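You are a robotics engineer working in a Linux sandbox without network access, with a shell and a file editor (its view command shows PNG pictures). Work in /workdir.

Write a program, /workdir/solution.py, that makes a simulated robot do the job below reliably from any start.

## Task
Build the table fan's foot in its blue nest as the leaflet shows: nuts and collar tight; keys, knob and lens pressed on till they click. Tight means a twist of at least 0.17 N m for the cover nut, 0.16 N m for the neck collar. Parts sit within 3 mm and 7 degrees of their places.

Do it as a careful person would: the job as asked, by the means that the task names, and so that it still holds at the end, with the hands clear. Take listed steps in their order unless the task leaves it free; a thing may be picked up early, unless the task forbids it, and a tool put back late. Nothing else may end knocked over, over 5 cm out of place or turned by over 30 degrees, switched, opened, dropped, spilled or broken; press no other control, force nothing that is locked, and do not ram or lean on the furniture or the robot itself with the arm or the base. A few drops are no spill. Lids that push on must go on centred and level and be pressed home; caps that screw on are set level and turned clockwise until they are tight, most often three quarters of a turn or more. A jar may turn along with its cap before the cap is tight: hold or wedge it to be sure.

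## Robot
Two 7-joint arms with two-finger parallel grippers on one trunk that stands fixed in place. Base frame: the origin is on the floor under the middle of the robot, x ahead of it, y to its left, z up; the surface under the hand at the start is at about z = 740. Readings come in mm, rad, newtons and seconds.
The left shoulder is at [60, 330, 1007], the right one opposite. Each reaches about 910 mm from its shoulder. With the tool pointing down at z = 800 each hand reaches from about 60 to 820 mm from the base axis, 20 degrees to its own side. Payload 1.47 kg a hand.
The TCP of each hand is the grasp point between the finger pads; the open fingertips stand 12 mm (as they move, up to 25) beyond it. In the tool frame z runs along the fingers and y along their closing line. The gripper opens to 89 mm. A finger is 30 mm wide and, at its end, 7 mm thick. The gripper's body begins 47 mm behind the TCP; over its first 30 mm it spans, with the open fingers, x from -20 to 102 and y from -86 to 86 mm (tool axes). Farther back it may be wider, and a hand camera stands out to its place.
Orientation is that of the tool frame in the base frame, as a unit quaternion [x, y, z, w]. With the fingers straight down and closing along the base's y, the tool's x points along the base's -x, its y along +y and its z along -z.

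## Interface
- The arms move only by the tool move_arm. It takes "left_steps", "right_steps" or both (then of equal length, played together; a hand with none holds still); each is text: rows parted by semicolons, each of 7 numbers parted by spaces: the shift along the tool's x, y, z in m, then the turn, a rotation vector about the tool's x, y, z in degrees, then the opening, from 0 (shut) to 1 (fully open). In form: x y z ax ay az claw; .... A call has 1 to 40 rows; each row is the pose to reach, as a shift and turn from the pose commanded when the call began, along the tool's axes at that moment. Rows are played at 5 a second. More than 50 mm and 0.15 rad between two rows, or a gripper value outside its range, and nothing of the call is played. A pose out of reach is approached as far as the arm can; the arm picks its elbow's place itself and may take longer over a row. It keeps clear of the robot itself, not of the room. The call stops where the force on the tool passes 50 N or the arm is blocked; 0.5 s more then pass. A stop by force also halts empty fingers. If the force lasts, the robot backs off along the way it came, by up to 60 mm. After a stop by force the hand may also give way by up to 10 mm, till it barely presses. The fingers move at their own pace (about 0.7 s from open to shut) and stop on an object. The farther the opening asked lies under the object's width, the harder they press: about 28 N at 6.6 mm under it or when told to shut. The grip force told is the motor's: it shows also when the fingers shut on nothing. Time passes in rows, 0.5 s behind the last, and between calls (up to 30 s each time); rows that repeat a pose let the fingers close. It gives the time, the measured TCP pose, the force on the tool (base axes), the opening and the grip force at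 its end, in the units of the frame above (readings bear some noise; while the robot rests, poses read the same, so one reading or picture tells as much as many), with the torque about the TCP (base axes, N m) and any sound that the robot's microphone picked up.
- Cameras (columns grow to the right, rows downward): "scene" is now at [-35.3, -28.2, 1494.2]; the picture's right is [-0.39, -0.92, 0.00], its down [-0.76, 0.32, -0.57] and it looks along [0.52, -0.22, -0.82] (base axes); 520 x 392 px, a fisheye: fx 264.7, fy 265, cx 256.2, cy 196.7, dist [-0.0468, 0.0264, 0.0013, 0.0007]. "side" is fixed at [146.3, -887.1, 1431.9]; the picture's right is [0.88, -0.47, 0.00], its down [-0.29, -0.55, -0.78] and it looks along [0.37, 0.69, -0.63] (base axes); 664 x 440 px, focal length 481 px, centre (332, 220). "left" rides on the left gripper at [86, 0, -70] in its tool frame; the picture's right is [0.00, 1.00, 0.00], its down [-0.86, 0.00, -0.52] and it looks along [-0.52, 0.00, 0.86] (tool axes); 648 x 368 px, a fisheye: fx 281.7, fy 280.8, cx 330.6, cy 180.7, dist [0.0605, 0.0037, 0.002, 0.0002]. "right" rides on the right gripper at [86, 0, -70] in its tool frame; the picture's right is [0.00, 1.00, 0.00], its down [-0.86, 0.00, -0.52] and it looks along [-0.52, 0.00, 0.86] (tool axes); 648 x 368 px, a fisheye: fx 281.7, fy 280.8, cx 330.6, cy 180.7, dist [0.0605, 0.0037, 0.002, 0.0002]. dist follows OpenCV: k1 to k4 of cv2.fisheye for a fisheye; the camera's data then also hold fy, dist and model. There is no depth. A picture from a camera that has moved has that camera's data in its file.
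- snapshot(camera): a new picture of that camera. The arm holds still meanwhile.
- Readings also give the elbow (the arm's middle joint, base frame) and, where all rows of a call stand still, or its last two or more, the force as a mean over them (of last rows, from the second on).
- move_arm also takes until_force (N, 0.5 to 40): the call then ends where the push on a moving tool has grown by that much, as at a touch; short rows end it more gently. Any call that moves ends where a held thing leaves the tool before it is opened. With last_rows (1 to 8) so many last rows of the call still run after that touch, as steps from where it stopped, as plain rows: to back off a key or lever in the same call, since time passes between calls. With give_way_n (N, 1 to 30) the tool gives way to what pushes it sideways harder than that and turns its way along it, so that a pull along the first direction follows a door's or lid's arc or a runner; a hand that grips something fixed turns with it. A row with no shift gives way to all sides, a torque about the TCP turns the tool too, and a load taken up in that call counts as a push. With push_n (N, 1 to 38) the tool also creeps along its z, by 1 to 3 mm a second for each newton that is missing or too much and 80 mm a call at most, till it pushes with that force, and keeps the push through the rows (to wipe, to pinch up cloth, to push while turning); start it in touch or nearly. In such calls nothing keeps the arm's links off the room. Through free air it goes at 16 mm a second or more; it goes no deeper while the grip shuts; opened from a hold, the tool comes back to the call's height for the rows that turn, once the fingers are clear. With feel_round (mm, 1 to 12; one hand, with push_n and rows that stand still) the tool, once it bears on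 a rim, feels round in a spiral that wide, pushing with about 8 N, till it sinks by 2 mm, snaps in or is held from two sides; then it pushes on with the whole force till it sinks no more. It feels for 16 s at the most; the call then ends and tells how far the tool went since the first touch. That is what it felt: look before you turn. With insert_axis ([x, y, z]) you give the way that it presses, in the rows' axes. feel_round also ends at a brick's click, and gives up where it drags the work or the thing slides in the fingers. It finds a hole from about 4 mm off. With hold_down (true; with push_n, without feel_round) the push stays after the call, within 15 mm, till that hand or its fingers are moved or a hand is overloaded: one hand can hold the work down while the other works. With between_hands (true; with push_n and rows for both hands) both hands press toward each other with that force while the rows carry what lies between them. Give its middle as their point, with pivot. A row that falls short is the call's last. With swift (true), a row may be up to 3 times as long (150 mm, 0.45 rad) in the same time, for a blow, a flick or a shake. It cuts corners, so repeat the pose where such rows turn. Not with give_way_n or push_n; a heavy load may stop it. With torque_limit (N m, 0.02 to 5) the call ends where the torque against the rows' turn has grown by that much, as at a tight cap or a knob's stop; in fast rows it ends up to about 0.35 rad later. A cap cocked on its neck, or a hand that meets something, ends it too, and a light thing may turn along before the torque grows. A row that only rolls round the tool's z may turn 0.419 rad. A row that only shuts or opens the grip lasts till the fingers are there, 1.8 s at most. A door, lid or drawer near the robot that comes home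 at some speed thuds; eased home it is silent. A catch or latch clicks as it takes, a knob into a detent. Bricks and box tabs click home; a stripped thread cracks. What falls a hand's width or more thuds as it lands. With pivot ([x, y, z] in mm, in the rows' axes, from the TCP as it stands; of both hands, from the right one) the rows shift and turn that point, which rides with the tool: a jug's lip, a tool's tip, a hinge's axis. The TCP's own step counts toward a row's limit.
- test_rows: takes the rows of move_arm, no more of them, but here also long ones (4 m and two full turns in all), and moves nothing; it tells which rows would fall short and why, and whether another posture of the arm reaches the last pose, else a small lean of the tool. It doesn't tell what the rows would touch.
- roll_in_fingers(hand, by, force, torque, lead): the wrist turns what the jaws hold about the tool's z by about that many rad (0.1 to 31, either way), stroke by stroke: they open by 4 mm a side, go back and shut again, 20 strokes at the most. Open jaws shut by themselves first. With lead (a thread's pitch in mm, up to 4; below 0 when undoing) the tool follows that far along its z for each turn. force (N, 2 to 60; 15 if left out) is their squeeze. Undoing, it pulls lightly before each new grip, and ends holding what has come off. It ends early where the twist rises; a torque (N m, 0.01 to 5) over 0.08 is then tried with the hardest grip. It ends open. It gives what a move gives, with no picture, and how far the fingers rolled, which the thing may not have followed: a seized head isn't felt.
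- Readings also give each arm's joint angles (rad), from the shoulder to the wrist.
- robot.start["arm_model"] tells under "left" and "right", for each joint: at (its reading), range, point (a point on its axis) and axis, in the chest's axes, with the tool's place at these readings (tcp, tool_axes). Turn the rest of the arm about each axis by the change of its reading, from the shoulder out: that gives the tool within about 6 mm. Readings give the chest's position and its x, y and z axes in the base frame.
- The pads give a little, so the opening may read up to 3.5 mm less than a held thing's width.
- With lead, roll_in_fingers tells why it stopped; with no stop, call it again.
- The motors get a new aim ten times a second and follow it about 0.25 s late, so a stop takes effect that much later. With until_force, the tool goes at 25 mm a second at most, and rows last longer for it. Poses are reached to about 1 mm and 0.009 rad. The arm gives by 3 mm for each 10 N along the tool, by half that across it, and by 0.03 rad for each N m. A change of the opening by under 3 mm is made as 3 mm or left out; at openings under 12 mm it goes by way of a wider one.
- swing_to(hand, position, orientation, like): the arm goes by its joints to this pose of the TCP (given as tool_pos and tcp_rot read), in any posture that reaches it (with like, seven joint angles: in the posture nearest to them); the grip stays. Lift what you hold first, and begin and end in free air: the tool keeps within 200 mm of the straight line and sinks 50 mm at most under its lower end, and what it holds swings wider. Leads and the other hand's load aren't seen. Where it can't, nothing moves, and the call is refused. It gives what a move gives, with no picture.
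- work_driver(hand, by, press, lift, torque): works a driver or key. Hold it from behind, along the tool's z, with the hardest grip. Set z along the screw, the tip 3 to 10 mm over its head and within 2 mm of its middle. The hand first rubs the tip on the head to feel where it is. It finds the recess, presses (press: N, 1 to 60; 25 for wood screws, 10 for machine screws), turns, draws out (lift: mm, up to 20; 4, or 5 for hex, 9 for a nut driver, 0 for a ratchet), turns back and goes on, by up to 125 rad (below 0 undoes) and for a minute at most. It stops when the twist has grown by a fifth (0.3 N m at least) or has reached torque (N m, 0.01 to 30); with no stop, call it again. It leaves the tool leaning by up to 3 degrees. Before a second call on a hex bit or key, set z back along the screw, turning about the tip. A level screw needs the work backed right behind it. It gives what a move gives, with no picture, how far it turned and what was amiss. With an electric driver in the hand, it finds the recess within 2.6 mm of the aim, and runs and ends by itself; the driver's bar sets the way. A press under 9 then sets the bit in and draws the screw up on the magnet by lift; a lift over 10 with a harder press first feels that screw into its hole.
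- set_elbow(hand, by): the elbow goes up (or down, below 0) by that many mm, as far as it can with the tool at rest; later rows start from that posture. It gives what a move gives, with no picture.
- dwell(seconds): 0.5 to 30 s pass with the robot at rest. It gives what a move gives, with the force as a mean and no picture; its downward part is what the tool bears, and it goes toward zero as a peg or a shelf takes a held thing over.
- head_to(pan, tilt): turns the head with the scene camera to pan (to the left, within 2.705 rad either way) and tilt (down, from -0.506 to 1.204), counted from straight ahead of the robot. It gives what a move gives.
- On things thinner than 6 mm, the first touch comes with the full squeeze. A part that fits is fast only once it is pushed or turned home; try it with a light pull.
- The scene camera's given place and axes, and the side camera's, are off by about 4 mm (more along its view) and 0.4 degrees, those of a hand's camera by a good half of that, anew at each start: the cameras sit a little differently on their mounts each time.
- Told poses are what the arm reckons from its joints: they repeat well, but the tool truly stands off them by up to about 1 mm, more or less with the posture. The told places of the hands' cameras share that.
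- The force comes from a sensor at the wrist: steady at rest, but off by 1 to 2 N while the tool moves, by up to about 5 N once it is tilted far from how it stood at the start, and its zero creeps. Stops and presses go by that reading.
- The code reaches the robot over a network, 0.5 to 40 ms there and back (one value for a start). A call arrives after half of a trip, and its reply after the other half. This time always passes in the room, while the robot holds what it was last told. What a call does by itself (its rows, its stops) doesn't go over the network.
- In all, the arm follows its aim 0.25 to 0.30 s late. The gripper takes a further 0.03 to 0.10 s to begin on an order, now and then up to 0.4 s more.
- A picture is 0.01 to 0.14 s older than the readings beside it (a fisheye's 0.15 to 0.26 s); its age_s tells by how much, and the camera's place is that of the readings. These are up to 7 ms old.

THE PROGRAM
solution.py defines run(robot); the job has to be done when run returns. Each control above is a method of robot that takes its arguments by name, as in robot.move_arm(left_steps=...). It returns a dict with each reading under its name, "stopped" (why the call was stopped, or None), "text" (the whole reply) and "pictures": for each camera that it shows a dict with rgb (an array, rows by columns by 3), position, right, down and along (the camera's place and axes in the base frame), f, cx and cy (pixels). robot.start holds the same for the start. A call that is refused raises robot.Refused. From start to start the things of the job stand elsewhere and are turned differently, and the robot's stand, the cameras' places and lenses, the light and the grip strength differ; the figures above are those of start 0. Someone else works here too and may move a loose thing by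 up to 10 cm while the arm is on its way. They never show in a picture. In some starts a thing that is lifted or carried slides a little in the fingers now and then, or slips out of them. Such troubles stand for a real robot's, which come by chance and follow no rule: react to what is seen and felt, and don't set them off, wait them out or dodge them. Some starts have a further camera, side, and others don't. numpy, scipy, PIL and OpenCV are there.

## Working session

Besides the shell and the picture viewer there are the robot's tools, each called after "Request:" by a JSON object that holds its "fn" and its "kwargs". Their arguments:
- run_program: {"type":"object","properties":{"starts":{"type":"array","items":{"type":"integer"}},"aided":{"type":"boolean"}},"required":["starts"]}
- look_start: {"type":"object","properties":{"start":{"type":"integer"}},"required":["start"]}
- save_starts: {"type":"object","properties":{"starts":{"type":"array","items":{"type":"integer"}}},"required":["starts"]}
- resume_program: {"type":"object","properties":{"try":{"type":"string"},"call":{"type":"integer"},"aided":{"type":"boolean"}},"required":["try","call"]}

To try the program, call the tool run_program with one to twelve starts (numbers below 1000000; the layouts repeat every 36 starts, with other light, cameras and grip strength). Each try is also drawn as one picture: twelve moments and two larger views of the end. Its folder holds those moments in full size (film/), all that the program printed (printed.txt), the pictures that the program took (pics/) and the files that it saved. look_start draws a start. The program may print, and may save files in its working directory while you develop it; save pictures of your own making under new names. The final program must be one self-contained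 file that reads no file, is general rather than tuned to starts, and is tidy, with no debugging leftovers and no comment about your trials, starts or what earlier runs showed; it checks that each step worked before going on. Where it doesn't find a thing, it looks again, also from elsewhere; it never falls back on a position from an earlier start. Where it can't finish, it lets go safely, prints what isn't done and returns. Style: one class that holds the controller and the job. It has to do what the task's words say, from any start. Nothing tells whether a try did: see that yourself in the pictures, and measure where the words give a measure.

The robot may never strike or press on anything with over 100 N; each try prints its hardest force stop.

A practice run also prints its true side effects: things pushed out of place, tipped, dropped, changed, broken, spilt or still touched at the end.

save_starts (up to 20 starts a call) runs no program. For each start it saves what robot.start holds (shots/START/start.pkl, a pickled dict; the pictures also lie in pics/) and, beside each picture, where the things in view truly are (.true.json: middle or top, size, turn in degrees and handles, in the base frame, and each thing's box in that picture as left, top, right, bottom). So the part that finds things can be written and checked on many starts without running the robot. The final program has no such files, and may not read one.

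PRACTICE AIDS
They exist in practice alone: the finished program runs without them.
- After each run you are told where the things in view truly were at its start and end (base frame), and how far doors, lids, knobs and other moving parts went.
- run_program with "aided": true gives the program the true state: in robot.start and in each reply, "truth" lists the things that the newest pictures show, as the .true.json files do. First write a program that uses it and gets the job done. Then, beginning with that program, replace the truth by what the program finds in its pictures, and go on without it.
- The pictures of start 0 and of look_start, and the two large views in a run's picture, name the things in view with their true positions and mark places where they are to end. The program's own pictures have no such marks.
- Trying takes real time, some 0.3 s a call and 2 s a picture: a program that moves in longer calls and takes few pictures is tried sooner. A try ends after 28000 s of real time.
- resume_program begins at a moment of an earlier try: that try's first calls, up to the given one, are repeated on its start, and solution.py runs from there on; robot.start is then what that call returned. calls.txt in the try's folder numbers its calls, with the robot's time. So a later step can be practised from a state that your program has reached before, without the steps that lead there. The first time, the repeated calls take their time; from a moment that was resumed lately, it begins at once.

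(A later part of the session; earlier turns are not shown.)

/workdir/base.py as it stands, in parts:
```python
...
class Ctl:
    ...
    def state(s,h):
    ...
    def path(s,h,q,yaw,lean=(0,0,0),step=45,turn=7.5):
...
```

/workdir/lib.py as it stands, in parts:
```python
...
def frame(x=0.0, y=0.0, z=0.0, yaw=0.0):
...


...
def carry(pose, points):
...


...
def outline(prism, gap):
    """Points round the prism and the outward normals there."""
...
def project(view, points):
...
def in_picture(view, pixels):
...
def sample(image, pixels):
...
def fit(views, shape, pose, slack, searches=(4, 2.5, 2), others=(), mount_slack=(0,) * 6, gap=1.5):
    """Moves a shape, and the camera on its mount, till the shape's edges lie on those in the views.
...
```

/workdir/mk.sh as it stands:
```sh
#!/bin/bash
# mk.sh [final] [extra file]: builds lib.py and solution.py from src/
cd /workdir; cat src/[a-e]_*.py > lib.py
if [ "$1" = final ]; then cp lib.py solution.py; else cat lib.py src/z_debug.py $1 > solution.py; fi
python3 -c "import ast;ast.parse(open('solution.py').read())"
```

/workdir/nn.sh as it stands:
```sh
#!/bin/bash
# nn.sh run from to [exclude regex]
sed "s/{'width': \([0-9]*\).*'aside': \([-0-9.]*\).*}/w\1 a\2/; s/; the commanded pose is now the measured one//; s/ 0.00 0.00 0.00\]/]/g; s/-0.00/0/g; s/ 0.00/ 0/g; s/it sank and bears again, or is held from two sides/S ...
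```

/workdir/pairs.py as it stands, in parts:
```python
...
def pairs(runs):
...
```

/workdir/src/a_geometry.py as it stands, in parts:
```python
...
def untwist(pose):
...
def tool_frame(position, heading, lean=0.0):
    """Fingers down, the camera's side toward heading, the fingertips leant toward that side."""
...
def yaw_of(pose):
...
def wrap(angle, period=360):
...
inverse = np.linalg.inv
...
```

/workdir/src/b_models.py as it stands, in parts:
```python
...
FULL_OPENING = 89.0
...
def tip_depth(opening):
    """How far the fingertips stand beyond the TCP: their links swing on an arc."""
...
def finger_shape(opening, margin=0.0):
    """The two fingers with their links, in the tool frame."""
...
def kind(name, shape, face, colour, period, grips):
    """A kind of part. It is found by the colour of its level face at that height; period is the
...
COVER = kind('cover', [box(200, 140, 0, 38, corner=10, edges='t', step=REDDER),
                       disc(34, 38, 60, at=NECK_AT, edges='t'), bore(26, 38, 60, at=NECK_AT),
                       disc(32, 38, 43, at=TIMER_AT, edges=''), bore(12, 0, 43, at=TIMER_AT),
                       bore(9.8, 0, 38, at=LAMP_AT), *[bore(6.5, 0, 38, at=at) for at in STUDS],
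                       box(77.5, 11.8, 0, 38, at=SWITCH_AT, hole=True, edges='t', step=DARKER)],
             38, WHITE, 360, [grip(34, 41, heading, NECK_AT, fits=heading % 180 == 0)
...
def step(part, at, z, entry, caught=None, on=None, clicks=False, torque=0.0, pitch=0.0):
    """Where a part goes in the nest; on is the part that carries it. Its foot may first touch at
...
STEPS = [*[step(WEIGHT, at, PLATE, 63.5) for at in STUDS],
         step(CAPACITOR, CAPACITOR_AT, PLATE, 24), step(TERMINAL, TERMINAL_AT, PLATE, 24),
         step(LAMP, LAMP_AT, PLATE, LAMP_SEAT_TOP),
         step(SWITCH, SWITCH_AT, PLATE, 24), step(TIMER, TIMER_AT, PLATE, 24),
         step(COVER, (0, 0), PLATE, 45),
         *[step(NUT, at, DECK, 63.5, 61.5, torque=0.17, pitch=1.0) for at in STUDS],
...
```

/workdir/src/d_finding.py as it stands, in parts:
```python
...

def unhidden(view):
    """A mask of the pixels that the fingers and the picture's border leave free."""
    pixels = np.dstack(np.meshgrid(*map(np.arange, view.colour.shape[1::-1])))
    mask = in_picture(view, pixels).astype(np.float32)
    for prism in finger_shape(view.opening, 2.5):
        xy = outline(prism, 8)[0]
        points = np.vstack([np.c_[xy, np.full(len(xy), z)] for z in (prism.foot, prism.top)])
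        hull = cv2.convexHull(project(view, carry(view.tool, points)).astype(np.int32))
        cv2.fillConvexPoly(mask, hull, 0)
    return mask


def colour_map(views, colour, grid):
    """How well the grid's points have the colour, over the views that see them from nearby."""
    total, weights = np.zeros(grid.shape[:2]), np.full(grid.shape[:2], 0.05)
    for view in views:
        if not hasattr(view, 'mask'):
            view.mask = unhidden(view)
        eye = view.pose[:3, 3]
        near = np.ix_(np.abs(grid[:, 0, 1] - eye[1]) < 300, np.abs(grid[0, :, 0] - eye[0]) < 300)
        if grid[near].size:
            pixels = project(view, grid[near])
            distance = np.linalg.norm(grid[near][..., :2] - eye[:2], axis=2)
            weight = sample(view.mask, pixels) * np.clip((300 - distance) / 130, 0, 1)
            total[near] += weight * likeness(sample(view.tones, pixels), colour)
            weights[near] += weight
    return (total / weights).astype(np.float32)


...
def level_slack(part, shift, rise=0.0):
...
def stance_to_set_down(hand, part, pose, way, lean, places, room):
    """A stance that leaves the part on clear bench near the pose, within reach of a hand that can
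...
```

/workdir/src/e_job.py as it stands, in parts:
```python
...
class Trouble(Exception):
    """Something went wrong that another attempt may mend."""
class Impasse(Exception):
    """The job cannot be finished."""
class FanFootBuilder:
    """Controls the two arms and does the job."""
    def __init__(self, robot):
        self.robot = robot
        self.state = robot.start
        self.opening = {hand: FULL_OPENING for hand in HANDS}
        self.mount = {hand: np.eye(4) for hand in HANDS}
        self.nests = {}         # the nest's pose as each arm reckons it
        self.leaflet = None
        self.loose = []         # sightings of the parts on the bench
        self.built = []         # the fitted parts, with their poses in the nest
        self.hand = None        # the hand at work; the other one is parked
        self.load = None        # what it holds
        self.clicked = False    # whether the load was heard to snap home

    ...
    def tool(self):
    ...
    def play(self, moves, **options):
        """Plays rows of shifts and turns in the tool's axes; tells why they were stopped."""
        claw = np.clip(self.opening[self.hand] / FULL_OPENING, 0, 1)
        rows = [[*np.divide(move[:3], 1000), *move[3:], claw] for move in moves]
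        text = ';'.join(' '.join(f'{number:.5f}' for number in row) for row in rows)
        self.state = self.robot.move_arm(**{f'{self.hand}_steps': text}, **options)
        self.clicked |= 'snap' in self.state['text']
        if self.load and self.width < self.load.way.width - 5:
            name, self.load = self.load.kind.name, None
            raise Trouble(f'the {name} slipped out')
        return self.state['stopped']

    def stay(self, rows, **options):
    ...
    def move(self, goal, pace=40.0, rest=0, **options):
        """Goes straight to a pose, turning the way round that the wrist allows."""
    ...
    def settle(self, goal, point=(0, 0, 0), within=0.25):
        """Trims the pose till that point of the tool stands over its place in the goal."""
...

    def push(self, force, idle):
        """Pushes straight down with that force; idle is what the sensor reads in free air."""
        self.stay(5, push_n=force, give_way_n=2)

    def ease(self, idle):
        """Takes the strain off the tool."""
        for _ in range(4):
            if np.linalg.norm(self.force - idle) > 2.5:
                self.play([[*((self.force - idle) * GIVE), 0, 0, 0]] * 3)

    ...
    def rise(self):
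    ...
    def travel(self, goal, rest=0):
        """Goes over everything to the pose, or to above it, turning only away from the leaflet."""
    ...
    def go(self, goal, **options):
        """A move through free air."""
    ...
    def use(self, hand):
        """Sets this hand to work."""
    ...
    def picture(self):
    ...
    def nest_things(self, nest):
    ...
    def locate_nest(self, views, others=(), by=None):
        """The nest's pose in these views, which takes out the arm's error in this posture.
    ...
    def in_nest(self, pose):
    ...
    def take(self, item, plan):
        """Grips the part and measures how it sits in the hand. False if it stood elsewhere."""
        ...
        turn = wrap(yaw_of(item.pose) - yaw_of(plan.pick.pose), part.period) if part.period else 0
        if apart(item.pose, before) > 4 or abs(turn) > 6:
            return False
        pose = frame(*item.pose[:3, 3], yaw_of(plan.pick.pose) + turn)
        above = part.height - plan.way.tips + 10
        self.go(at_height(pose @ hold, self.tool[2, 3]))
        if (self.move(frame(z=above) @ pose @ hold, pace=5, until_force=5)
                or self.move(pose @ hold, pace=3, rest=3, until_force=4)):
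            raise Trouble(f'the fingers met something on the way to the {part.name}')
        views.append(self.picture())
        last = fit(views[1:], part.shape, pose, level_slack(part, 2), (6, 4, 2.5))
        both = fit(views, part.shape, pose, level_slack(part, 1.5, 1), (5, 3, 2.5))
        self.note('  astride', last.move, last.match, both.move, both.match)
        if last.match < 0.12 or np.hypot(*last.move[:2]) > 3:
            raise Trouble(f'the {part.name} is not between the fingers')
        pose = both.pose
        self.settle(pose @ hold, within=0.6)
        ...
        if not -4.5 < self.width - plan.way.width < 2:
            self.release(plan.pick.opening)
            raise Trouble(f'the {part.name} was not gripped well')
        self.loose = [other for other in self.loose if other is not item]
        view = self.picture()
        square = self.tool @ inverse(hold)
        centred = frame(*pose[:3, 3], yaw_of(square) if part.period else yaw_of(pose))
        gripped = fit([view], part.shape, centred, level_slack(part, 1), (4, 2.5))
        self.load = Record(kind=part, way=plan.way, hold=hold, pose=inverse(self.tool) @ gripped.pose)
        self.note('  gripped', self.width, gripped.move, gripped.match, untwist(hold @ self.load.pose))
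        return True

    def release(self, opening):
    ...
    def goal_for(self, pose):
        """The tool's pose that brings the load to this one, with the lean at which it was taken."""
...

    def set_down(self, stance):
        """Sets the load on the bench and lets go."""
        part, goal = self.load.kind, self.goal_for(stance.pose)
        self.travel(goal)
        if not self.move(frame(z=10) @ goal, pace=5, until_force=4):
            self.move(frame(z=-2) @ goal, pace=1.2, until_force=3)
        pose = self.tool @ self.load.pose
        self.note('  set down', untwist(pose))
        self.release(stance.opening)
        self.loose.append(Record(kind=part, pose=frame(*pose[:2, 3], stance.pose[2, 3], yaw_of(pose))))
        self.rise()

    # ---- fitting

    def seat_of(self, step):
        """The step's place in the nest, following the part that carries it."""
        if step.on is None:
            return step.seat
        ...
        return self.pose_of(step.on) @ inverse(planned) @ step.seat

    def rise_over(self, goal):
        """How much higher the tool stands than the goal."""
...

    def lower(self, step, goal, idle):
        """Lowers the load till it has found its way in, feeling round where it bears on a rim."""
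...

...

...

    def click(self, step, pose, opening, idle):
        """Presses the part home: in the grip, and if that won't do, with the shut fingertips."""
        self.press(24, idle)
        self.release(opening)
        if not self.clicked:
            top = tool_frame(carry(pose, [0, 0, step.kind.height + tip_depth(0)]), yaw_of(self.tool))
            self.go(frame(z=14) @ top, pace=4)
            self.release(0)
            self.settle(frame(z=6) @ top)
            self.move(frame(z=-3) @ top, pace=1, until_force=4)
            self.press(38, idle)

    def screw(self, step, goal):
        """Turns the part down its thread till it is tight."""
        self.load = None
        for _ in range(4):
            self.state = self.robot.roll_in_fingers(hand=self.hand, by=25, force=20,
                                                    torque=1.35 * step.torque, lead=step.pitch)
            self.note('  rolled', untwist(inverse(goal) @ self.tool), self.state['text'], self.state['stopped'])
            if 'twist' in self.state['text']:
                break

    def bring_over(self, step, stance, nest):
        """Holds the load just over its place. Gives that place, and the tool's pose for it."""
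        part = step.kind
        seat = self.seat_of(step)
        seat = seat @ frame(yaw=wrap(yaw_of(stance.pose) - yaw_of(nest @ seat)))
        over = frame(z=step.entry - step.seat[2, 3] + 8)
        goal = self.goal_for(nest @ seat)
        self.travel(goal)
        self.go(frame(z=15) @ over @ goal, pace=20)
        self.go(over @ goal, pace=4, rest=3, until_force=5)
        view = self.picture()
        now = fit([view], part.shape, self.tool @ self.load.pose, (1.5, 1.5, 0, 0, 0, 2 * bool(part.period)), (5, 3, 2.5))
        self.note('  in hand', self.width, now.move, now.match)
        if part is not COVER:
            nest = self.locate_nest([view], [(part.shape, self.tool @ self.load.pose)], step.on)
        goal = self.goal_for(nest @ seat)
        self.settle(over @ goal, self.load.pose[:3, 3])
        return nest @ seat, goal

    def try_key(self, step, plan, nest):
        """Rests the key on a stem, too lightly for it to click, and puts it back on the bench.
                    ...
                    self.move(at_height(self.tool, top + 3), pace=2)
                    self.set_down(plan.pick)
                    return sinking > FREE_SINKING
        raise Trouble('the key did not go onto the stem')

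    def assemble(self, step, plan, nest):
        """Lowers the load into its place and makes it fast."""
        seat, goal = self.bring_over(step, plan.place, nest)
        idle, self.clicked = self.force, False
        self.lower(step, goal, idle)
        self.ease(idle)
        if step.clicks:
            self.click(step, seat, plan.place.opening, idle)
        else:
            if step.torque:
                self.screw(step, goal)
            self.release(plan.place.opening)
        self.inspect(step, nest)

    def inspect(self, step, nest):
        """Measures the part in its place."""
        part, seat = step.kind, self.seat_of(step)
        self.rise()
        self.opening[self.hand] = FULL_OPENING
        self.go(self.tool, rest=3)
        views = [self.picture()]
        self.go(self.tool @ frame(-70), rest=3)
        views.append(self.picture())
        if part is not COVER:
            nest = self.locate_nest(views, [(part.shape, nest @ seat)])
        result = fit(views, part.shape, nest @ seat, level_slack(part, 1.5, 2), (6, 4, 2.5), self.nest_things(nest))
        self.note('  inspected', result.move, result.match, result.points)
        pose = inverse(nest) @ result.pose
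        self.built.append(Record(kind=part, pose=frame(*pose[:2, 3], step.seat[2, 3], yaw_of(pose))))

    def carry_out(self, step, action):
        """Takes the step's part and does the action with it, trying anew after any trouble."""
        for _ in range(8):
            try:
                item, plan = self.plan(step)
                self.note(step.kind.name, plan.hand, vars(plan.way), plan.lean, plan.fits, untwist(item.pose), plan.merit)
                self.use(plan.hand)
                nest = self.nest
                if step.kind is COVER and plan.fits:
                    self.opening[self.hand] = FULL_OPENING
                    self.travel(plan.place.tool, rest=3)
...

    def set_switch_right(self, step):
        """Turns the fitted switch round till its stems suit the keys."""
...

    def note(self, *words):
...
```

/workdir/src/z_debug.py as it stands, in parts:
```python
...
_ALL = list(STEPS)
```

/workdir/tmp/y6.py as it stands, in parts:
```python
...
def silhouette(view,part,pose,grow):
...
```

```bash
cd /workdir && ./nn.sh 014_start2 0 99999 'gripped\|astride\|seen\|nest\|in hand\|inspected' 150 | tail -62
```

```text
 246.0 #127 TROUBLE the terminal block did not go in
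 258.6 #133   set down [352.9 -101.0 742.0 0.11 -0.11 145.1]
 262.3 #136 terminal block left w36 a0 0 True [352.9 -101.0 739.7 0 0 145.1] 9.78
 292.4 #158   lowered [1.22 0.67 -7.36 0.34 0 -0.01] [0 -0.30 -0.70]
 295.5 #160   pushed [1.92 0.87 -6.96 0.11 0.23 -0.01] [-0.27 -0.02 -8.00]
 300.8 #161     >> went: [-3.2, 0.7, -8.0]
 300.8 #161     >> stopped in row 2 (left hand): SANK
 300.8 #161   lowered [-1.49 0.38 0.84 0 0 0.22] [0.30 -0.20 0.10]
 307.8 #168 lamp left w12 a0 0 True [411.1 195.8 739.7] 10.92
 333.9 #187   lowered [0.08 0.61 -10.54 0.11 -0.04 0.03] [-0.24 0.33 -0.20]
 337.0 #189   pushed [-1.90 -0.21 -4.24 0.15 0.07 0.03] [1.54 0.28 0.50]
 354.7 #190     >> went: [-0.1, -0.1, -0.1]
 359.3 #194   lowered [-1.58 0.18 0.66 1.35 0.36 -0.44] [4.88 -1.97 -0.92]
 371.1 #205 switch left w24 a0 0 True [440.5 277.6 739.7 0 0 13.48] 10.88
 397.2 #221   lowered [0.65 0.09 -0.35 -0.24 -0.08 -0.04] [-0.40 0.20 -0.80]
 404.4 #228 red key right w24 a0 0 True [357.1 -49.1 739.7 0 0 34.9] 10.99
 446.7 #257   tried (np.float64(0.0), np.float64(0.0)) [-0.05 0.02 5.45 0 0 0.01] 4.40 [0.20 0.30 -0.10]
 450.8 #259   sinking 6.80 [0.10 0 -0.50] False
 462.9 #265   set down [357.6 -48.6 739.2 -0.23 -0.23 35.1]
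 467.0 #268 switch right w24 a0 0 True [443.3 33.3 755.6 0 0 -90.1] -0.28
 505.0 #291   lowered [0.10 -0.03 0.41 -0.24 -0.08 -0.08] [-0.10 -0.30 -0.80]
 512.0 #298 red key right w24 a0 0 True [357.6 -48.6 739.7 0 0 35.1] 10.99
 558.3 #326   tried (np.float64(0.0), np.float64(0.0)) [-0.01 0.02 0.63 0 0 0.03] -0.30 [0.00 0.30 -0.50]
 565.6 #332   tried (np.float64(-0.7), np.float64(0.0)) [-1.01 0.52 4.93 0.32 0 0.03] 4.00 [-0.70 0.30 -0.10]
 570.7 #334   sinking 7.90 [0.10 0.30 -0.50] False
 583.0 #340   set down [357.5 -48.0 739.3 -0.47 0 35.0]
 586.8 #343 timer left w40 a0 0 True [687.5 314.4 739.7 0 0 8.92] 10.99
 621.3 #364   lowered [-0.72 0.57 0.40 0 0.32 0.28] [-0.20 -0.10 -1.00]
 628.5 #371 cover right w34 a0 0 True [586.4 -358.1 739.7 0 0 85.1] 10.23
 675.0 #396   lowered [-0.45 -0.63 0.17 0 0.32 -0.21] [-1.00 -0.02 -1.61]
 681.8 #403 red key right w24 a0 0 True [357.5 -48.0 739.7 0 0 35.0] 10.99
 711.0 #423   lowered [0.42 0.04 -0.96 -0.08 -0.08 0.19] [-0.71 -1.19 -1.70]
 712.6 #424   press 8.00 825.70 [-0.81 -1.97 -7.50] False
 714.1 #425     >> heard: snap
 714.1 #425   press 13.33 824.50 [-1.01 -1.32 -12.30] True
 725.5 #436 blue key right w24 a0 0 True [488.7 228.5 739.7 0 0 93.2] 10.83
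 762.2 #458   lowered [0.27 0.23 -7.74 0.40 -0.08 -0.20] [0.30 0.39 -0.60]
 765.3 #460   pushed [1.07 0.82 -7.64 0.16 0 -0.28] [-0.60 -0.32 -7.20]
 771.3 #461     >> went: [-3.6, 1.3, -7.6]
 771.3 #461     >> heard: snap
 771.3 #461     >> stopped in row 2 (right hand): SANK
 771.3 #461   lowered [2.44 -2.70 0.06 -0.65 0 -0.11] [-0.20 0.42 -2.10]
 777.9 #468 lens right w15 a0 0 True [644.2 1.79 739.7] 10.73
 811.4 #493   lowered [0.85 -0.60 -2.34 -0.15 0.07 -0.09] [0.13 -0.15 -1.20]
 812.9 #494   press 8.00 823.50 [-1.39 -0.25 -8.21] False
 814.5 #495   press 13.33 823.10 [-1.83 -0.03 -12.82] False
 816.0 #496   press 18.67 822.70 [-2.47 -0.49 -18.73] False
 817.5 #497   press 24.00 822.10 [-0.96 0.21 -22.41] False
 834.8 #510   press 8.00 832.60 [-0.76 -0.26 -8.40] False
 836.3 #511   press 13.00 832.60 [-1.55 -0.16 -13.31] False
 837.8 #512   press 18.00 832.30 [-1.10 -0.50 -15.50] False
 839.4 #513   press 23.00 832.10 [-2.06 -0.77 -22.32] False
 840.9 #514     >> heard: snap
 840.9 #514   press 28.00 831.00 [-1.34 -0.64 -25.91] True
 851.0 #524 knob right w28 a0 0 True [675.3 -87.4 739.7] 9.60
 883.8 #547   lowered [0.37 -0.06 -8.10 -0.22 -0.06 -0.13] [-0.40 -0.11 -0.11]
 886.9 #549   pushed [1.24 0.43 -0.50 -0.20 0.30 -0.15] [0.01 0.70 -7.30]
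 891.9 #553   press 8.00 830.80 [-0.66 1.25 -7.80] False
 893.5 #554   press 13.33 830.60 [-1.55 1.19 -12.91] False
 895.0 #555   press 18.67 830.40 [-1.73 0.94 -17.52] False
 896.5 #556     >> heard: snap
 896.5 #556   press 24.00 827.90 [-1.82 0.58 -22.32] True
```

```bash
cd /workdir && cp -r src tmp/src_ctx3 && python3 - <<'EOF'
import re
def sub(path, old, new, count=1):
    s=open(path).read()
    assert s.count(old)>=1, old
    assert count!=1 or s.count(old)==1, ('multi',old)
    open(path,'w').write(s.replace(old,new))
D='src/d_finding.py'; E='src/e_job.py'
sub(D,'''def unhidden(view):
    """A mask of the pixels that the fingers and the picture's border leave free."""
    pixels = np.dstack(np.meshgrid(*map(np.arange, view.colour.shape[1::-1])))
    mask = in_picture(view, pixels).astype(np.float32)
    for prism in finger_shape(view.opening, 2.5):
        xy = outline(prism, 8)[0]
        points = np.vstack([np.c_[xy, np.full(len(xy), z)] for z in (prism.foot, prism.top)])
        hull = cv2.convexHull(project(view, carry(view.tool, points)).astype(np.int32))
        cv2.fillConvexPoly(mask, hull, 0)
    return mask
''','''def silhouette(view, shape, pose):
    """A mask of the pixels that the shape covers."""
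    mask = np.zeros(view.colour.shape[:2], np.float32)
    for prism in shape:
        if not prism.hole:
            xy = outline(prism, 4)[0]
            points = np.vstack([np.c_[xy, np.full(len(xy), z)] for z in (prism.foot, prism.top)])
            hull = cv2.convexHull(project(view, carry(pose, points)).astype(np.int32))
            cv2.fillConvexPoly(mask, hull, 1)
    return mask


def unhidden(view):
    """A mask of the pixels that the fingers and the picture's border leave free."""
    pixels = np.dstack(np.meshgrid(*map(np.arange, view.colour.shape[1::-1])))
    return in_picture(view, pixels) * (1 - silhouette(view, finger_shape(view.opening, 2.5), view.tool))


def slide_between(before, after, part, pose):
    """How far a held part, at that pose in the first view, has slid down by the second."""
    covered = cv2.dilate(silhouette(before, part.shape, pose), np.ones((5, 5)))
    pixels = np.argwhere(covered * before.mask * after.mask)[:, ::-1]
    pixels = pixels[None, ::len(pixels) // 20000 + 1]
    first, second = (np.tanh(np.linalg.norm(cv2.Sobel(np.log(view.colour + 12), -1, 0, 1), axis=2) / 0.64)
                     for view in (before, after))
    face = carry(pose, [0, 0, part.face])

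    def match(slide):
        shift = project(before, face - [0, 0, slide]) - project(before, face)
        return np.corrcoef(sample(first, pixels), sample(second, pixels + shift))[0, 1]

    return max(np.arange(-6, 16, 0.25), key=match)
''')
sub(D,'''        if not hasattr(view, 'mask'):
            view.mask = unhidden(view)
''','')
EOF
./mk.sh && cat > tmp/y7.py <<'EOF'
import sys; sys.path.insert(0,'/workdir')
from pairs import *
P=pairs(sorted(glob.glob('runs/01[024]_start*')))
by={}
for r,k,ref,v in P:
    s=slide_between(ref,v,k,ref.tool@v.held)
    by.setdefault(k.name,[]).append(s)
    if k.name=='cover':
        p=frame(z=-s)@v.tool@v.held
        f=fit([v],k.shape,p,(2,2,3,1.5,1.5,1.5),(10,7,4,2.5)); g=fit([ref],k.shape,ref.tool@v.held,(2,2,3,1.5,1.5,1.5),(10,7,4,2.5))
        print(r,s,np.round(f.move,2),round(f.match,2),'| ref',np.round(g.move,2),round(g.match,2))
for n,L in by.items(): print(n,L and np.array(L))
EOF
python3 tmp/y7.py
```

```text
010_start12 0.0 [ 0.19  0.09 -0.06 -0.18  0.09  0.05] 0.83 | ref [-0.15 -0.03 -0.11 -0.15  0.1   0.04] 0.84
010_start2 0.25 [-0.03 -0.11  0.16 -0.2   0.19 -0.08] 0.86 | ref [-0.06  0.04  0.1  -0.25  0.12 -0.06] 0.86
012_start12 0.0 [-0.25 -0.69 -0.14 -0.13  0.13  0.18] 0.82 | ref [-0.2  -0.09 -0.27 -0.14  0.09  0.11] 0.83
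012_start2 5.75 [0.29 0.41 0.27 0.24 0.52 0.79] 0.86 | ref [-0.15 -0.07 -0.17 -0.21  0.16  0.06] 0.86
014_start10 8.75 [0.88 0.58 2.13 0.36 0.93 3.16] 0.79 | ref [-0.02 -0.05 -0.09 -0.22 -0.05  0.02] 0.85
014_start12 0.0 [ 0.23  0.46 -0.02  0.07  0.11 -0.07] 0.84 | ref [ 0.01 -0.01 -0.01 -0.04 -0.03  0.01] 0.84
014_start2 0.25 [ 0.2  -0.3   0.09 -0.28  0.04  0.16] 0.86 | ref [-0.1  -0.02 -0.08 -0.26  0.12  0.01] 0.87
weight [-0.25 -0.25  0.25 -0.25 -0.25  1.5  -0.25  0.25 -0.25]
capacitor [ 0.25 -0.25 -0.25]
terminal block [-0.25 -0.25 -0.25 -0.25 -0.25  2.25 -0.25]
lamp [0.25 0.25 0.25 0.25 0.25 0.25 0.  ]
switch [ 0.25  0.   -0.25  0.    0.    0.25 -0.25  0.25]
timer [0.25 0.25 0.25 0.25 0.25 0.25 0.25]
cover [0.   0.25 0.   5.75 8.75 0.   0.25]
nut [-0.25 -0.25 -0.25 -0.25]
red key [-0.25 -0.25  0.25  0.25 -0.25  0.25 -0.5  -0.25 -0.25  0.25  0.25 -0.25]
white key [0.25 0.25 0.25 0.25 0.25 0.25]
yellow key [-0.25 -0.25  0.25 -0.25 -0.25 -0.25]
blue key [-0.25  0.25 -0.25 -0.25 -0.25  0.25 -0.25  0.25]
trim ring [-0.25 -0.25]
lens [-0.25 -1.5   0.   -0.5   0.25 -0.75  0.25  0.25]
knob [ 0.    0.25 -0.25 -2.75 -0.25 -0.25 -0.25 -0.25]
tube [ 0.   -0.25]
collar [-0.25 -0.25]
```

```bash
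cd /workdir && cat > ed.py <<'EOF'
def sub(path, old, new):
    s=open(path).read()
    assert s.count(old)==1, (s.count(old), old)
    open(path,'w').write(s.replace(old,new))
def between(path, a, b, new):
    s=open(path).read(); assert s.count(a)==1,(s.count(a),a); i=s.index(a); j=s.index(b,i+1) if b else len(s)
    open(path,'w').write(s[:i]+new+s[j:])
A,B,C,D,E=['/workdir/src/'+n for n in ('a_geometry.py','b_models.py','c_vision.py','d_finding.py','e_job.py')]
EOF
python3 - <<'EOF'
from ed import *
sub(E,'''            name, self.load = self.load.kind.name, None
            raise Trouble(f'the {name} slipped out')
''','''            name = self.load.kind.name
            self.note('  lost at', untwist(self.tool @ self.load.pose))
            self.leave_load()
            raise Trouble(f'the {name} slipped out')
''')
sub(E,'''    def push(self, force, idle):
        """Pushes straight down with that force; idle is what the sensor reads in free air."""
''','''    def push(self, force):
        """Pushes straight down with that force, giving way to the sides."""
''')
sub(E,'''        """Takes the strain off the tool."""''','''        """Takes the strain off the tool; idle is what the sensor reads in free air."""''')
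sub(E,'''        self.load = Record(kind=part, way=plan.way, hold=hold, pose=inverse(self.tool) @ gripped.pose)
''','''        self.load = Record(kind=part, way=plan.way, hold=hold, pose=inverse(self.tool) @ gripped.pose,
                           view=view, plan=plan)
''')
between(E,'    def set_down(self, stance):','    # ---- fitting','''    def leave_load(self):
        """Notes that the load now stands loose under the hand."""
        pose = self.tool @ self.load.pose
        self.loose.append(Record(kind=self.load.kind, pose=frame(*pose[:2, 3], self.nest[2, 3], yaw_of(pose))))
        self.load = None

    def set_down(self, stance):
        """Sets the load on the bench and lets go."""
        goal = self.goal_for(stance.pose)
        self.travel(goal)
        if not self.move(frame(z=14) @ goal, pace=5, until_force=4):
            self.move(frame(z=-6) @ goal, pace=1.2, until_force=3)
        self.note('  set down', untwist(self.tool @ self.load.pose))
        self.leave_load()
        self.release(stance.opening)
        self.rise()

    def put_back(self):
        """Sets the load down where it was taken, or else on clear bench."""
        part, plan = self.load.kind, self.load.plan
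        stance, room = plan.pick, self.room()
        if self.in_nest(stance.pose):
            stance = stance_to_set_down(self.hand, part, stance.pose, plan.way, 0,
                                        [(self.hand, plan.way, plan.place)], room) or stance
        self.set_down(stance)

''')
between(E,'    def lower(self, step, goal, idle):','    def click(','''    def sink(self, goal, depth):
        """Lowers the load, pushing lightly where it sticks; tells whether it got within that
        depth of the goal."""
        while True:
            self.move(frame(z=-4) @ goal, pace=1.5, until_force=5)
            self.note('  lowered', untwist(inverse(goal) @ self.tool), self.force)
            height = self.rise_over(goal)
            for _ in range(2):
                if self.rise_over(goal) > depth and not self.clicked:
                    self.push(8)
                    self.note('  pushed', untwist(inverse(goal) @ self.tool), self.force)
            if self.clicked or self.rise_over(goal) < depth:
                return True
            if height - self.rise_over(goal) < 2:
                return False

    def lower(self, step, goal, idle):
        """Lowers the load till it has found its way in, feeling round where it bears on a rim."""
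        for radius in (3, 4, 5, None):
            if self.sink(goal, step.caught - step.seat[2, 3]):
                return self.ease(idle)
            if radius:
                self.stay(2, push_n=10, feel_round=radius)
                self.ease(idle)
        self.ease(idle)
        raise Trouble(f'the {step.kind.name} did not go in')

    def press(self, most, idle):
        """Presses ever harder, up to that force, till the click is heard."""
        for force in np.linspace(8, most, most // 5):
            if not self.clicked:
                self.push(force)
                self.note('  press', force, self.tool[2, 3], self.force - idle, self.clicked)
        self.ease(idle)

''')
between(E,'    def click(','    def try_key','''    def click(self, step, pose, opening, idle):
        """Presses the part home: in the grip, and if that won't do, with the shut fingertips."""
        self.press(24, idle)
        self.release(opening)
        top = tool_frame(carry(pose, [0, 0, step.kind.height + tip_depth(0)]), yaw_of(self.tool))
        for _ in range(2):
            if not self.clicked:
                self.go(frame(z=14) @ top, pace=4)
                self.release(0)
                self.settle(frame(z=6) @ top)
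                self.move(frame(z=-3) @ top, pace=1, until_force=4)
                self.press(38, idle)
        return self.clicked

    def screw(self, step, goal):
        """Turns the part down its thread; tells whether it came tight at its seat."""
        self.load = None
        for _ in range(4):
            self.state = self.robot.roll_in_fingers(hand=self.hand, by=25, force=20,
                                                    torque=1.35 * step.torque, lead=step.pitch)
            self.note('  rolled', untwist(inverse(goal) @ self.tool), self.state['text'], self.state['stopped'])
            if 'twist' in self.state['text']:
                return self.rise_over(goal) < 2
        return False

    def bring_over(self, step, stance, nest):
        """Holds the load just over its place. Gives that place, and the tool's pose for it."""
        part, load = step.kind, self.load
        seat = self.seat_of(step)
        seat = seat @ frame(yaw=wrap(yaw_of(stance.pose) - yaw_of(nest @ seat)))
        over = frame(z=step.entry - step.seat[2, 3] + 8)
        self.travel(self.goal_for(nest @ seat))
        for _ in range(3):
            if self.move(over @ self.goal_for(nest @ seat), pace=5, until_force=4):
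                self.go(frame(z=8) @ self.tool, pace=4)
            self.stay(3)
            view = self.picture()
            slide = slide_between(load.view, view, part, load.view.tool @ load.pose)
            self.note('  slide', slide, self.width)
            if abs(slide) < 1:
                break
            if part is not COVER:
                raise Trouble(f'the {part.name} has slid in the fingers')
            result = fit([view], part.shape, frame(z=-slide) @ self.tool @ load.pose,
                         (2, 2, 3, 1.5, 1.5, 2), (12, 9, 6, 4, 2.5))
            self.note('  refit', result.move, result.match)
            load.view, load.pose = view, inverse(self.tool) @ result.pose
            load.hold = inverse(load.pose)
        if part is not COVER:
            nest = self.locate_nest([view], [(part.shape, self.tool @ load.pose)], step.on)
        goal = self.goal_for(nest @ seat)
        self.settle(over @ goal, load.pose[:3, 3])
        return nest @ seat, goal

''')
sub(E,'''                    self.set_down(plan.pick)
                    return sinking''','''                    self.put_back()
                    return sinking''')
between(E,'    def assemble(','    def set_switch_right','''    def assemble(self, step, plan, nest):
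        """Lowers the load into its place and makes it fast."""
        seat, goal = self.bring_over(step, plan.place, nest)
        idle, self.clicked = self.force, False
        self.lower(step, goal, idle)
        fast = True
        if step.clicks:
            fast = self.click(step, seat, plan.place.opening, idle)
        else:
            if step.torque:
                fast = self.screw(step, goal)
            self.release(plan.place.opening)
        if not fast:
            self.note('NOT FAST')
        self.inspect(step, nest)

    def inspect(self, step, nest):
        """Measures the part in its place."""
        part, seat = step.kind, self.seat_of(step)
        self.rise()
        self.opening[self.hand] = FULL_OPENING
        self.go(self.tool, rest=3)
        views = [self.picture()]
        self.go(self.tool @ frame(-70), rest=3)
        views.append(self.picture())
        if part is not COVER:
            nest = self.locate_nest(views, [(part.shape, nest @ seat)])
        result = fit(views, part.shape, nest @ seat, level_slack(part, 1.5, 0.3), (6, 4, 2.5), self.nest_things(nest))
        self.note('  inspected', result.move, result.match, result.points)
        pose = inverse(nest) @ result.pose
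        self.built.append(Record(kind=part, pose=frame(*pose[:2, 3], step.seat[2, 3], yaw_of(pose))))

    def carry_out(self, step, action):
        """Takes the step's part and does the action with it, trying anew after any trouble."""
        for _ in range(12):
            try:
                if self.load:
                    self.put_back()
                item, plan = self.plan(step)
                self.note(step.kind.name, plan.hand, vars(plan.way), plan.lean, plan.fits, untwist(item.pose), plan.merit)
                self.use(plan.hand)
                nest = self.nest
                if step.kind is COVER and plan.fits:
                    self.opening[self.hand] = FULL_OPENING
                    self.travel(plan.place.tool, rest=3)
                    nest = self.locate_nest([self.picture()])
                if self.take(item, plan):
                    if plan.fits:
                        return action(step, plan, nest)
                    self.set_down(plan.place)
            except (Trouble, self.robot.Refused) as trouble:
                print(f'Trying again: {trouble}')
                self.note('TROUBLE', trouble)
                self.picture()
        raise Impasse(f'the {step.kind.name} could not be fitted')

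''')
sub(E,'''            raise Trouble(f'the fingers met something on the way to the {part.name}')''','''            self.loose = []
            raise Trouble(f'the fingers met something on the way to the {part.name}')''')
EOF
cat > tmp/x5.py <<'EOF'
STEPS[:] = [_ALL[7], _ALL[8], _ALL[9], _ALL[17], _ALL[18]]
_screw = FanFootBuilder.screw
def _s(self, step, goal):
    ok = _screw(self, step, goal)
    for t in (0.17, 0.23, 0.3, 0.4, 0.5, 0.65, 0.8, 1.0, 1.3):
        self.state = self.robot.roll_in_fingers(hand=self.hand, by=2, force=20, torque=t, lead=step.pitch)
        self.note('  extra', t, untwist(inverse(goal) @ self.tool), self.state[f'{self.hand}_torque'], self.state['text'])
        if 'crack' in self.state['text']: break
    return ok
FanFootBuilder.screw = _s
EOF
./mk.sh tmp/x5.py
```

```text
(no output)
```

Request:
{"fn": "run_program", "kwargs": {"starts": [0,3,7]}}

```text
start 0: the program ran to its end; ended at 1135 s after 242 calls; force stops 0; side effects: none; picture: runs/015_start0/film.png
truly, at the start (base frame, mm): iron weight middle [523.0, 175.0, 750.0], turned -124.0 degrees; iron weight middle [609.0, 160.0, 750.0], turned -4.0 degrees; run capacitor middle [685.0, -110.0, 756.0], turned 7.0 degrees; terminal block middle [373.0, 51.0, 749.0], turned 143.0 degrees; speed switch middle [698.0, 136.0, 764.0], turned -76.0 degrees; clockwork timer middle [721.0, -2.0, 766.0], turned 58.0 degrees; pilot lamp middle [536.0, 108.0, 763.0], turned -107.0 degrees; top cover middle [555.0, -372.0, 770.0], turned -90.0 degrees; trim ring middle [413.0, -543.0, 744.0], turned 177.0 degrees; neck tube middle [394.0, -438.0, 775.0], turned 173.0 degrees; cover nut middle [620.0, 82.0, 746.0], turned -110.0 degrees; cover nut middle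 [435.0, 98.0, 746.0], turned 125.0 degrees; piano key middle [650.0, -2.0, 747.0], turned -113.0 degrees; piano key middle [404.0, -135.0, 747.0], turned -162.0 degrees; piano key middle [424.0, -213.0, 747.0], turned -116.0 degrees; piano key middle [420.0, -378.0, 747.0], turned -168.0 degrees
truly, at the end (base frame, mm): iron weight middle [523.0, 175.0, 750.0], turned -124.0 degrees; iron weight middle [609.0, 160.0, 750.0], turned -4.0 degrees; run capacitor middle [685.0, -110.0, 756.0], turned 7.0 degrees; terminal block middle [373.0, 51.0, 749.0], turned 143.0 degrees; speed switch middle [698.0, 136.0, 764.0], turned -76.0 degrees; clockwork timer middle [721.0, -2.0, 766.0], turned 58.0 degrees; pilot lamp middle [536.0, 108.0, 763.0], turned -107.0 degrees; top cover middle [535.0, -100.0, 786.0], turned -90.0 degrees; trim ring middle [413.0, -543.0, 744.0], turned 177.0 degrees; neck tube middle [573.0, -101.0, 829.0], turned -148.0 degrees; cover nut middle [571.0, -168.0, 800.0], turned -141.0 degrees; cover nut middle [571.0, -32.0, 800.0], turned 97.0 degrees; piano key middle [650.0, -2.0, 747.0], turned -113.0 degrees; piano key middle [404.0, -135.0, 747.0], turned -162.0 degrees; piano key middle [424.0, -213.0, 747.0], turned -116.0 degrees; piano key middle [420.0, -378.0, 747.0], turned -168.0 degrees
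built 5 real 1426 cpu 9

start 3: the program ran to its end; ended at 1105 s after 243 calls; force stops 0; side effects: none; picture: runs/015_start3/film.png
truly, at the start (base frame, mm): iron weight middle [614.0, 145.0, 750.0], turned 85.0 degrees; iron weight middle [455.0, 293.0, 750.0], turned 174.0 degrees; run capacitor middle [442.0, 146.0, 756.0], turned 92.0 degrees; terminal block middle [396.0, 218.0, 749.0], turned -151.0 degrees; speed switch middle [517.0, 139.0, 764.0], turned -38.0 degrees; clockwork timer middle [563.0, 379.0, 766.0], turned -119.0 degrees; pilot lamp middle [669.0, 175.0, 763.0], turned -95.0 degrees; top cover middle [608.0, -268.0, 770.0], turned -171.0 degrees; trim ring middle [533.0, -420.0, 744.0], turned 86.0 degrees; neck tube middle [402.0, -483.0, 775.0], turned -174.0 degrees; cover nut middle [364.0, 172.0, 746.0], turned 179.0 degrees; cover nut middle [515.0, 231.0, 746.0], turned 122.0 degrees; piano key middle [322.0, 56.0, 747.0], turned -57.0 degrees; piano key middle [681.0, 140.0, 747.0], turned 96.0 degrees; piano key middle [631.0, -150.0, 747.0], turned 86.0 degrees; piano key middle [393.0, -270.0, 747.0], turned -151.0 degrees
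truly, at the end (base frame, mm): iron weight middle [614.0, 145.0, 750.0], turned 85.0 degrees; iron weight middle [455.0, 293.0, 750.0], turned 174.0 degrees; run capacitor middle [442.0, 146.0, 756.0], turned 92.0 degrees; terminal block middle [396.0, 218.0, 749.0], turned -151.0 degrees; speed switch middle [517.0, 139.0, 764.0], turned -38.0 degrees; clockwork timer middle [563.0, 379.0, 766.0], turned -119.0 degrees; pilot lamp middle [669.0, 175.0, 763.0], turned -95.0 degrees; top cover middle [481.0, -50.0, 787.0], turned -91.0 degrees; trim ring middle [533.0, -420.0, 744.0], turned 86.0 degrees; neck tube middle [520.0, -50.0, 830.0], turned -121.0 degrees; cover nut middle [517.0, 18.0, 801.0], turned 150.0 degrees; cover nut middle [516.0, -118.0, 801.0], turned 74.0 degrees; piano key middle [322.0, 56.0, 747.0], turned -57.0 degrees; piano key middle [681.0, 140.0, 747.0], turned 96.0 degrees; piano key middle [631.0, -150.0, 747.0], turned 86.0 degrees; piano key middle [393.0, -270.0, 747.0], turned -151.0 degrees
built 5 real 1351 cpu 9

start 7: the program ran to its end; ended at 1188 s after 266 calls; force stops 0; side effects: none; picture: runs/015_start7/film.png
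truly, at the start (base frame, mm): iron weight middle [468.0, -136.0, 750.0], turned -105.0 degrees; iron weight middle [465.0, 276.0, 750.0], turned -49.0 degrees; run capacitor middle [717.0, 103.0, 756.0], turned 116.0 degrees; terminal block middle [768.0, 21.0, 749.0], turned 107.0 degrees; speed switch middle [542.0, 146.0, 764.0], turned 0.0 degrees; clockwork timer middle [706.0, 315.0, 766.0], turned 141.0 degrees; pilot lamp middle [619.0, 181.0, 763.0], turned -44.0 degrees; top cover middle [708.0, -400.0, 770.0], turned 92.0 degrees; trim ring middle [590.0, -448.0, 744.0], turned -161.0 degrees; neck tube middle [500.0, -415.0, 775.0], turned -106.0 degrees; cover nut middle [560.0, -301.0, 746.0], turned -51.0 degrees; cover nut middle [545.0, 254.0, 746.0], turned -72.0 degrees; piano key middle [622.0, 92.0, 747.0], turned 48.0 degrees; piano key middle [421.0, 10.0, 747.0], turned 45.0 degrees; piano key middle [705.0, -169.0, 747.0], turned -87.0 degrees; piano key middle [425.0, 213.0, 747.0], turned 80.0 degrees
truly, at the end (base frame, mm): iron weight middle [468.0, -136.0, 750.0], turned -105.0 degrees; iron weight middle [465.0, 276.0, 750.0], turned -49.0 degrees; run capacitor middle [717.0, 103.0, 756.0], turned 116.0 degrees; terminal block middle [768.0, 21.0, 749.0], turned 107.0 degrees; speed switch middle [542.0, 146.0, 764.0], turned 0.0 degrees; clockwork timer middle [706.0, 315.0, 766.0], turned 141.0 degrees; pilot lamp middle [619.0, 181.0, 763.0], turned -44.0 degrees; top cover middle [584.0, -100.0, 786.0], turned -90.0 degrees; trim ring middle [590.0, -448.0, 744.0], turned -161.0 degrees; neck tube middle [622.0, -101.0, 829.0], turned -74.0 degrees; cover nut middle [621.0, -32.0, 800.0], turned -29.0 degrees; cover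 nut middle [621.0, -168.0, 800.0], turned -123.0 degrees; piano key middle [622.0, 92.0, 747.0], turned 48.0 degrees; piano key middle [421.0, 10.0, 747.0], turned 45.0 degrees; piano key middle [705.0, -169.0, 747.0], turned -87.0 degrees; piano key middle [425.0, 213.0, 747.0], turned 80.0 degrees
built 5 real 1389 cpu 10
```

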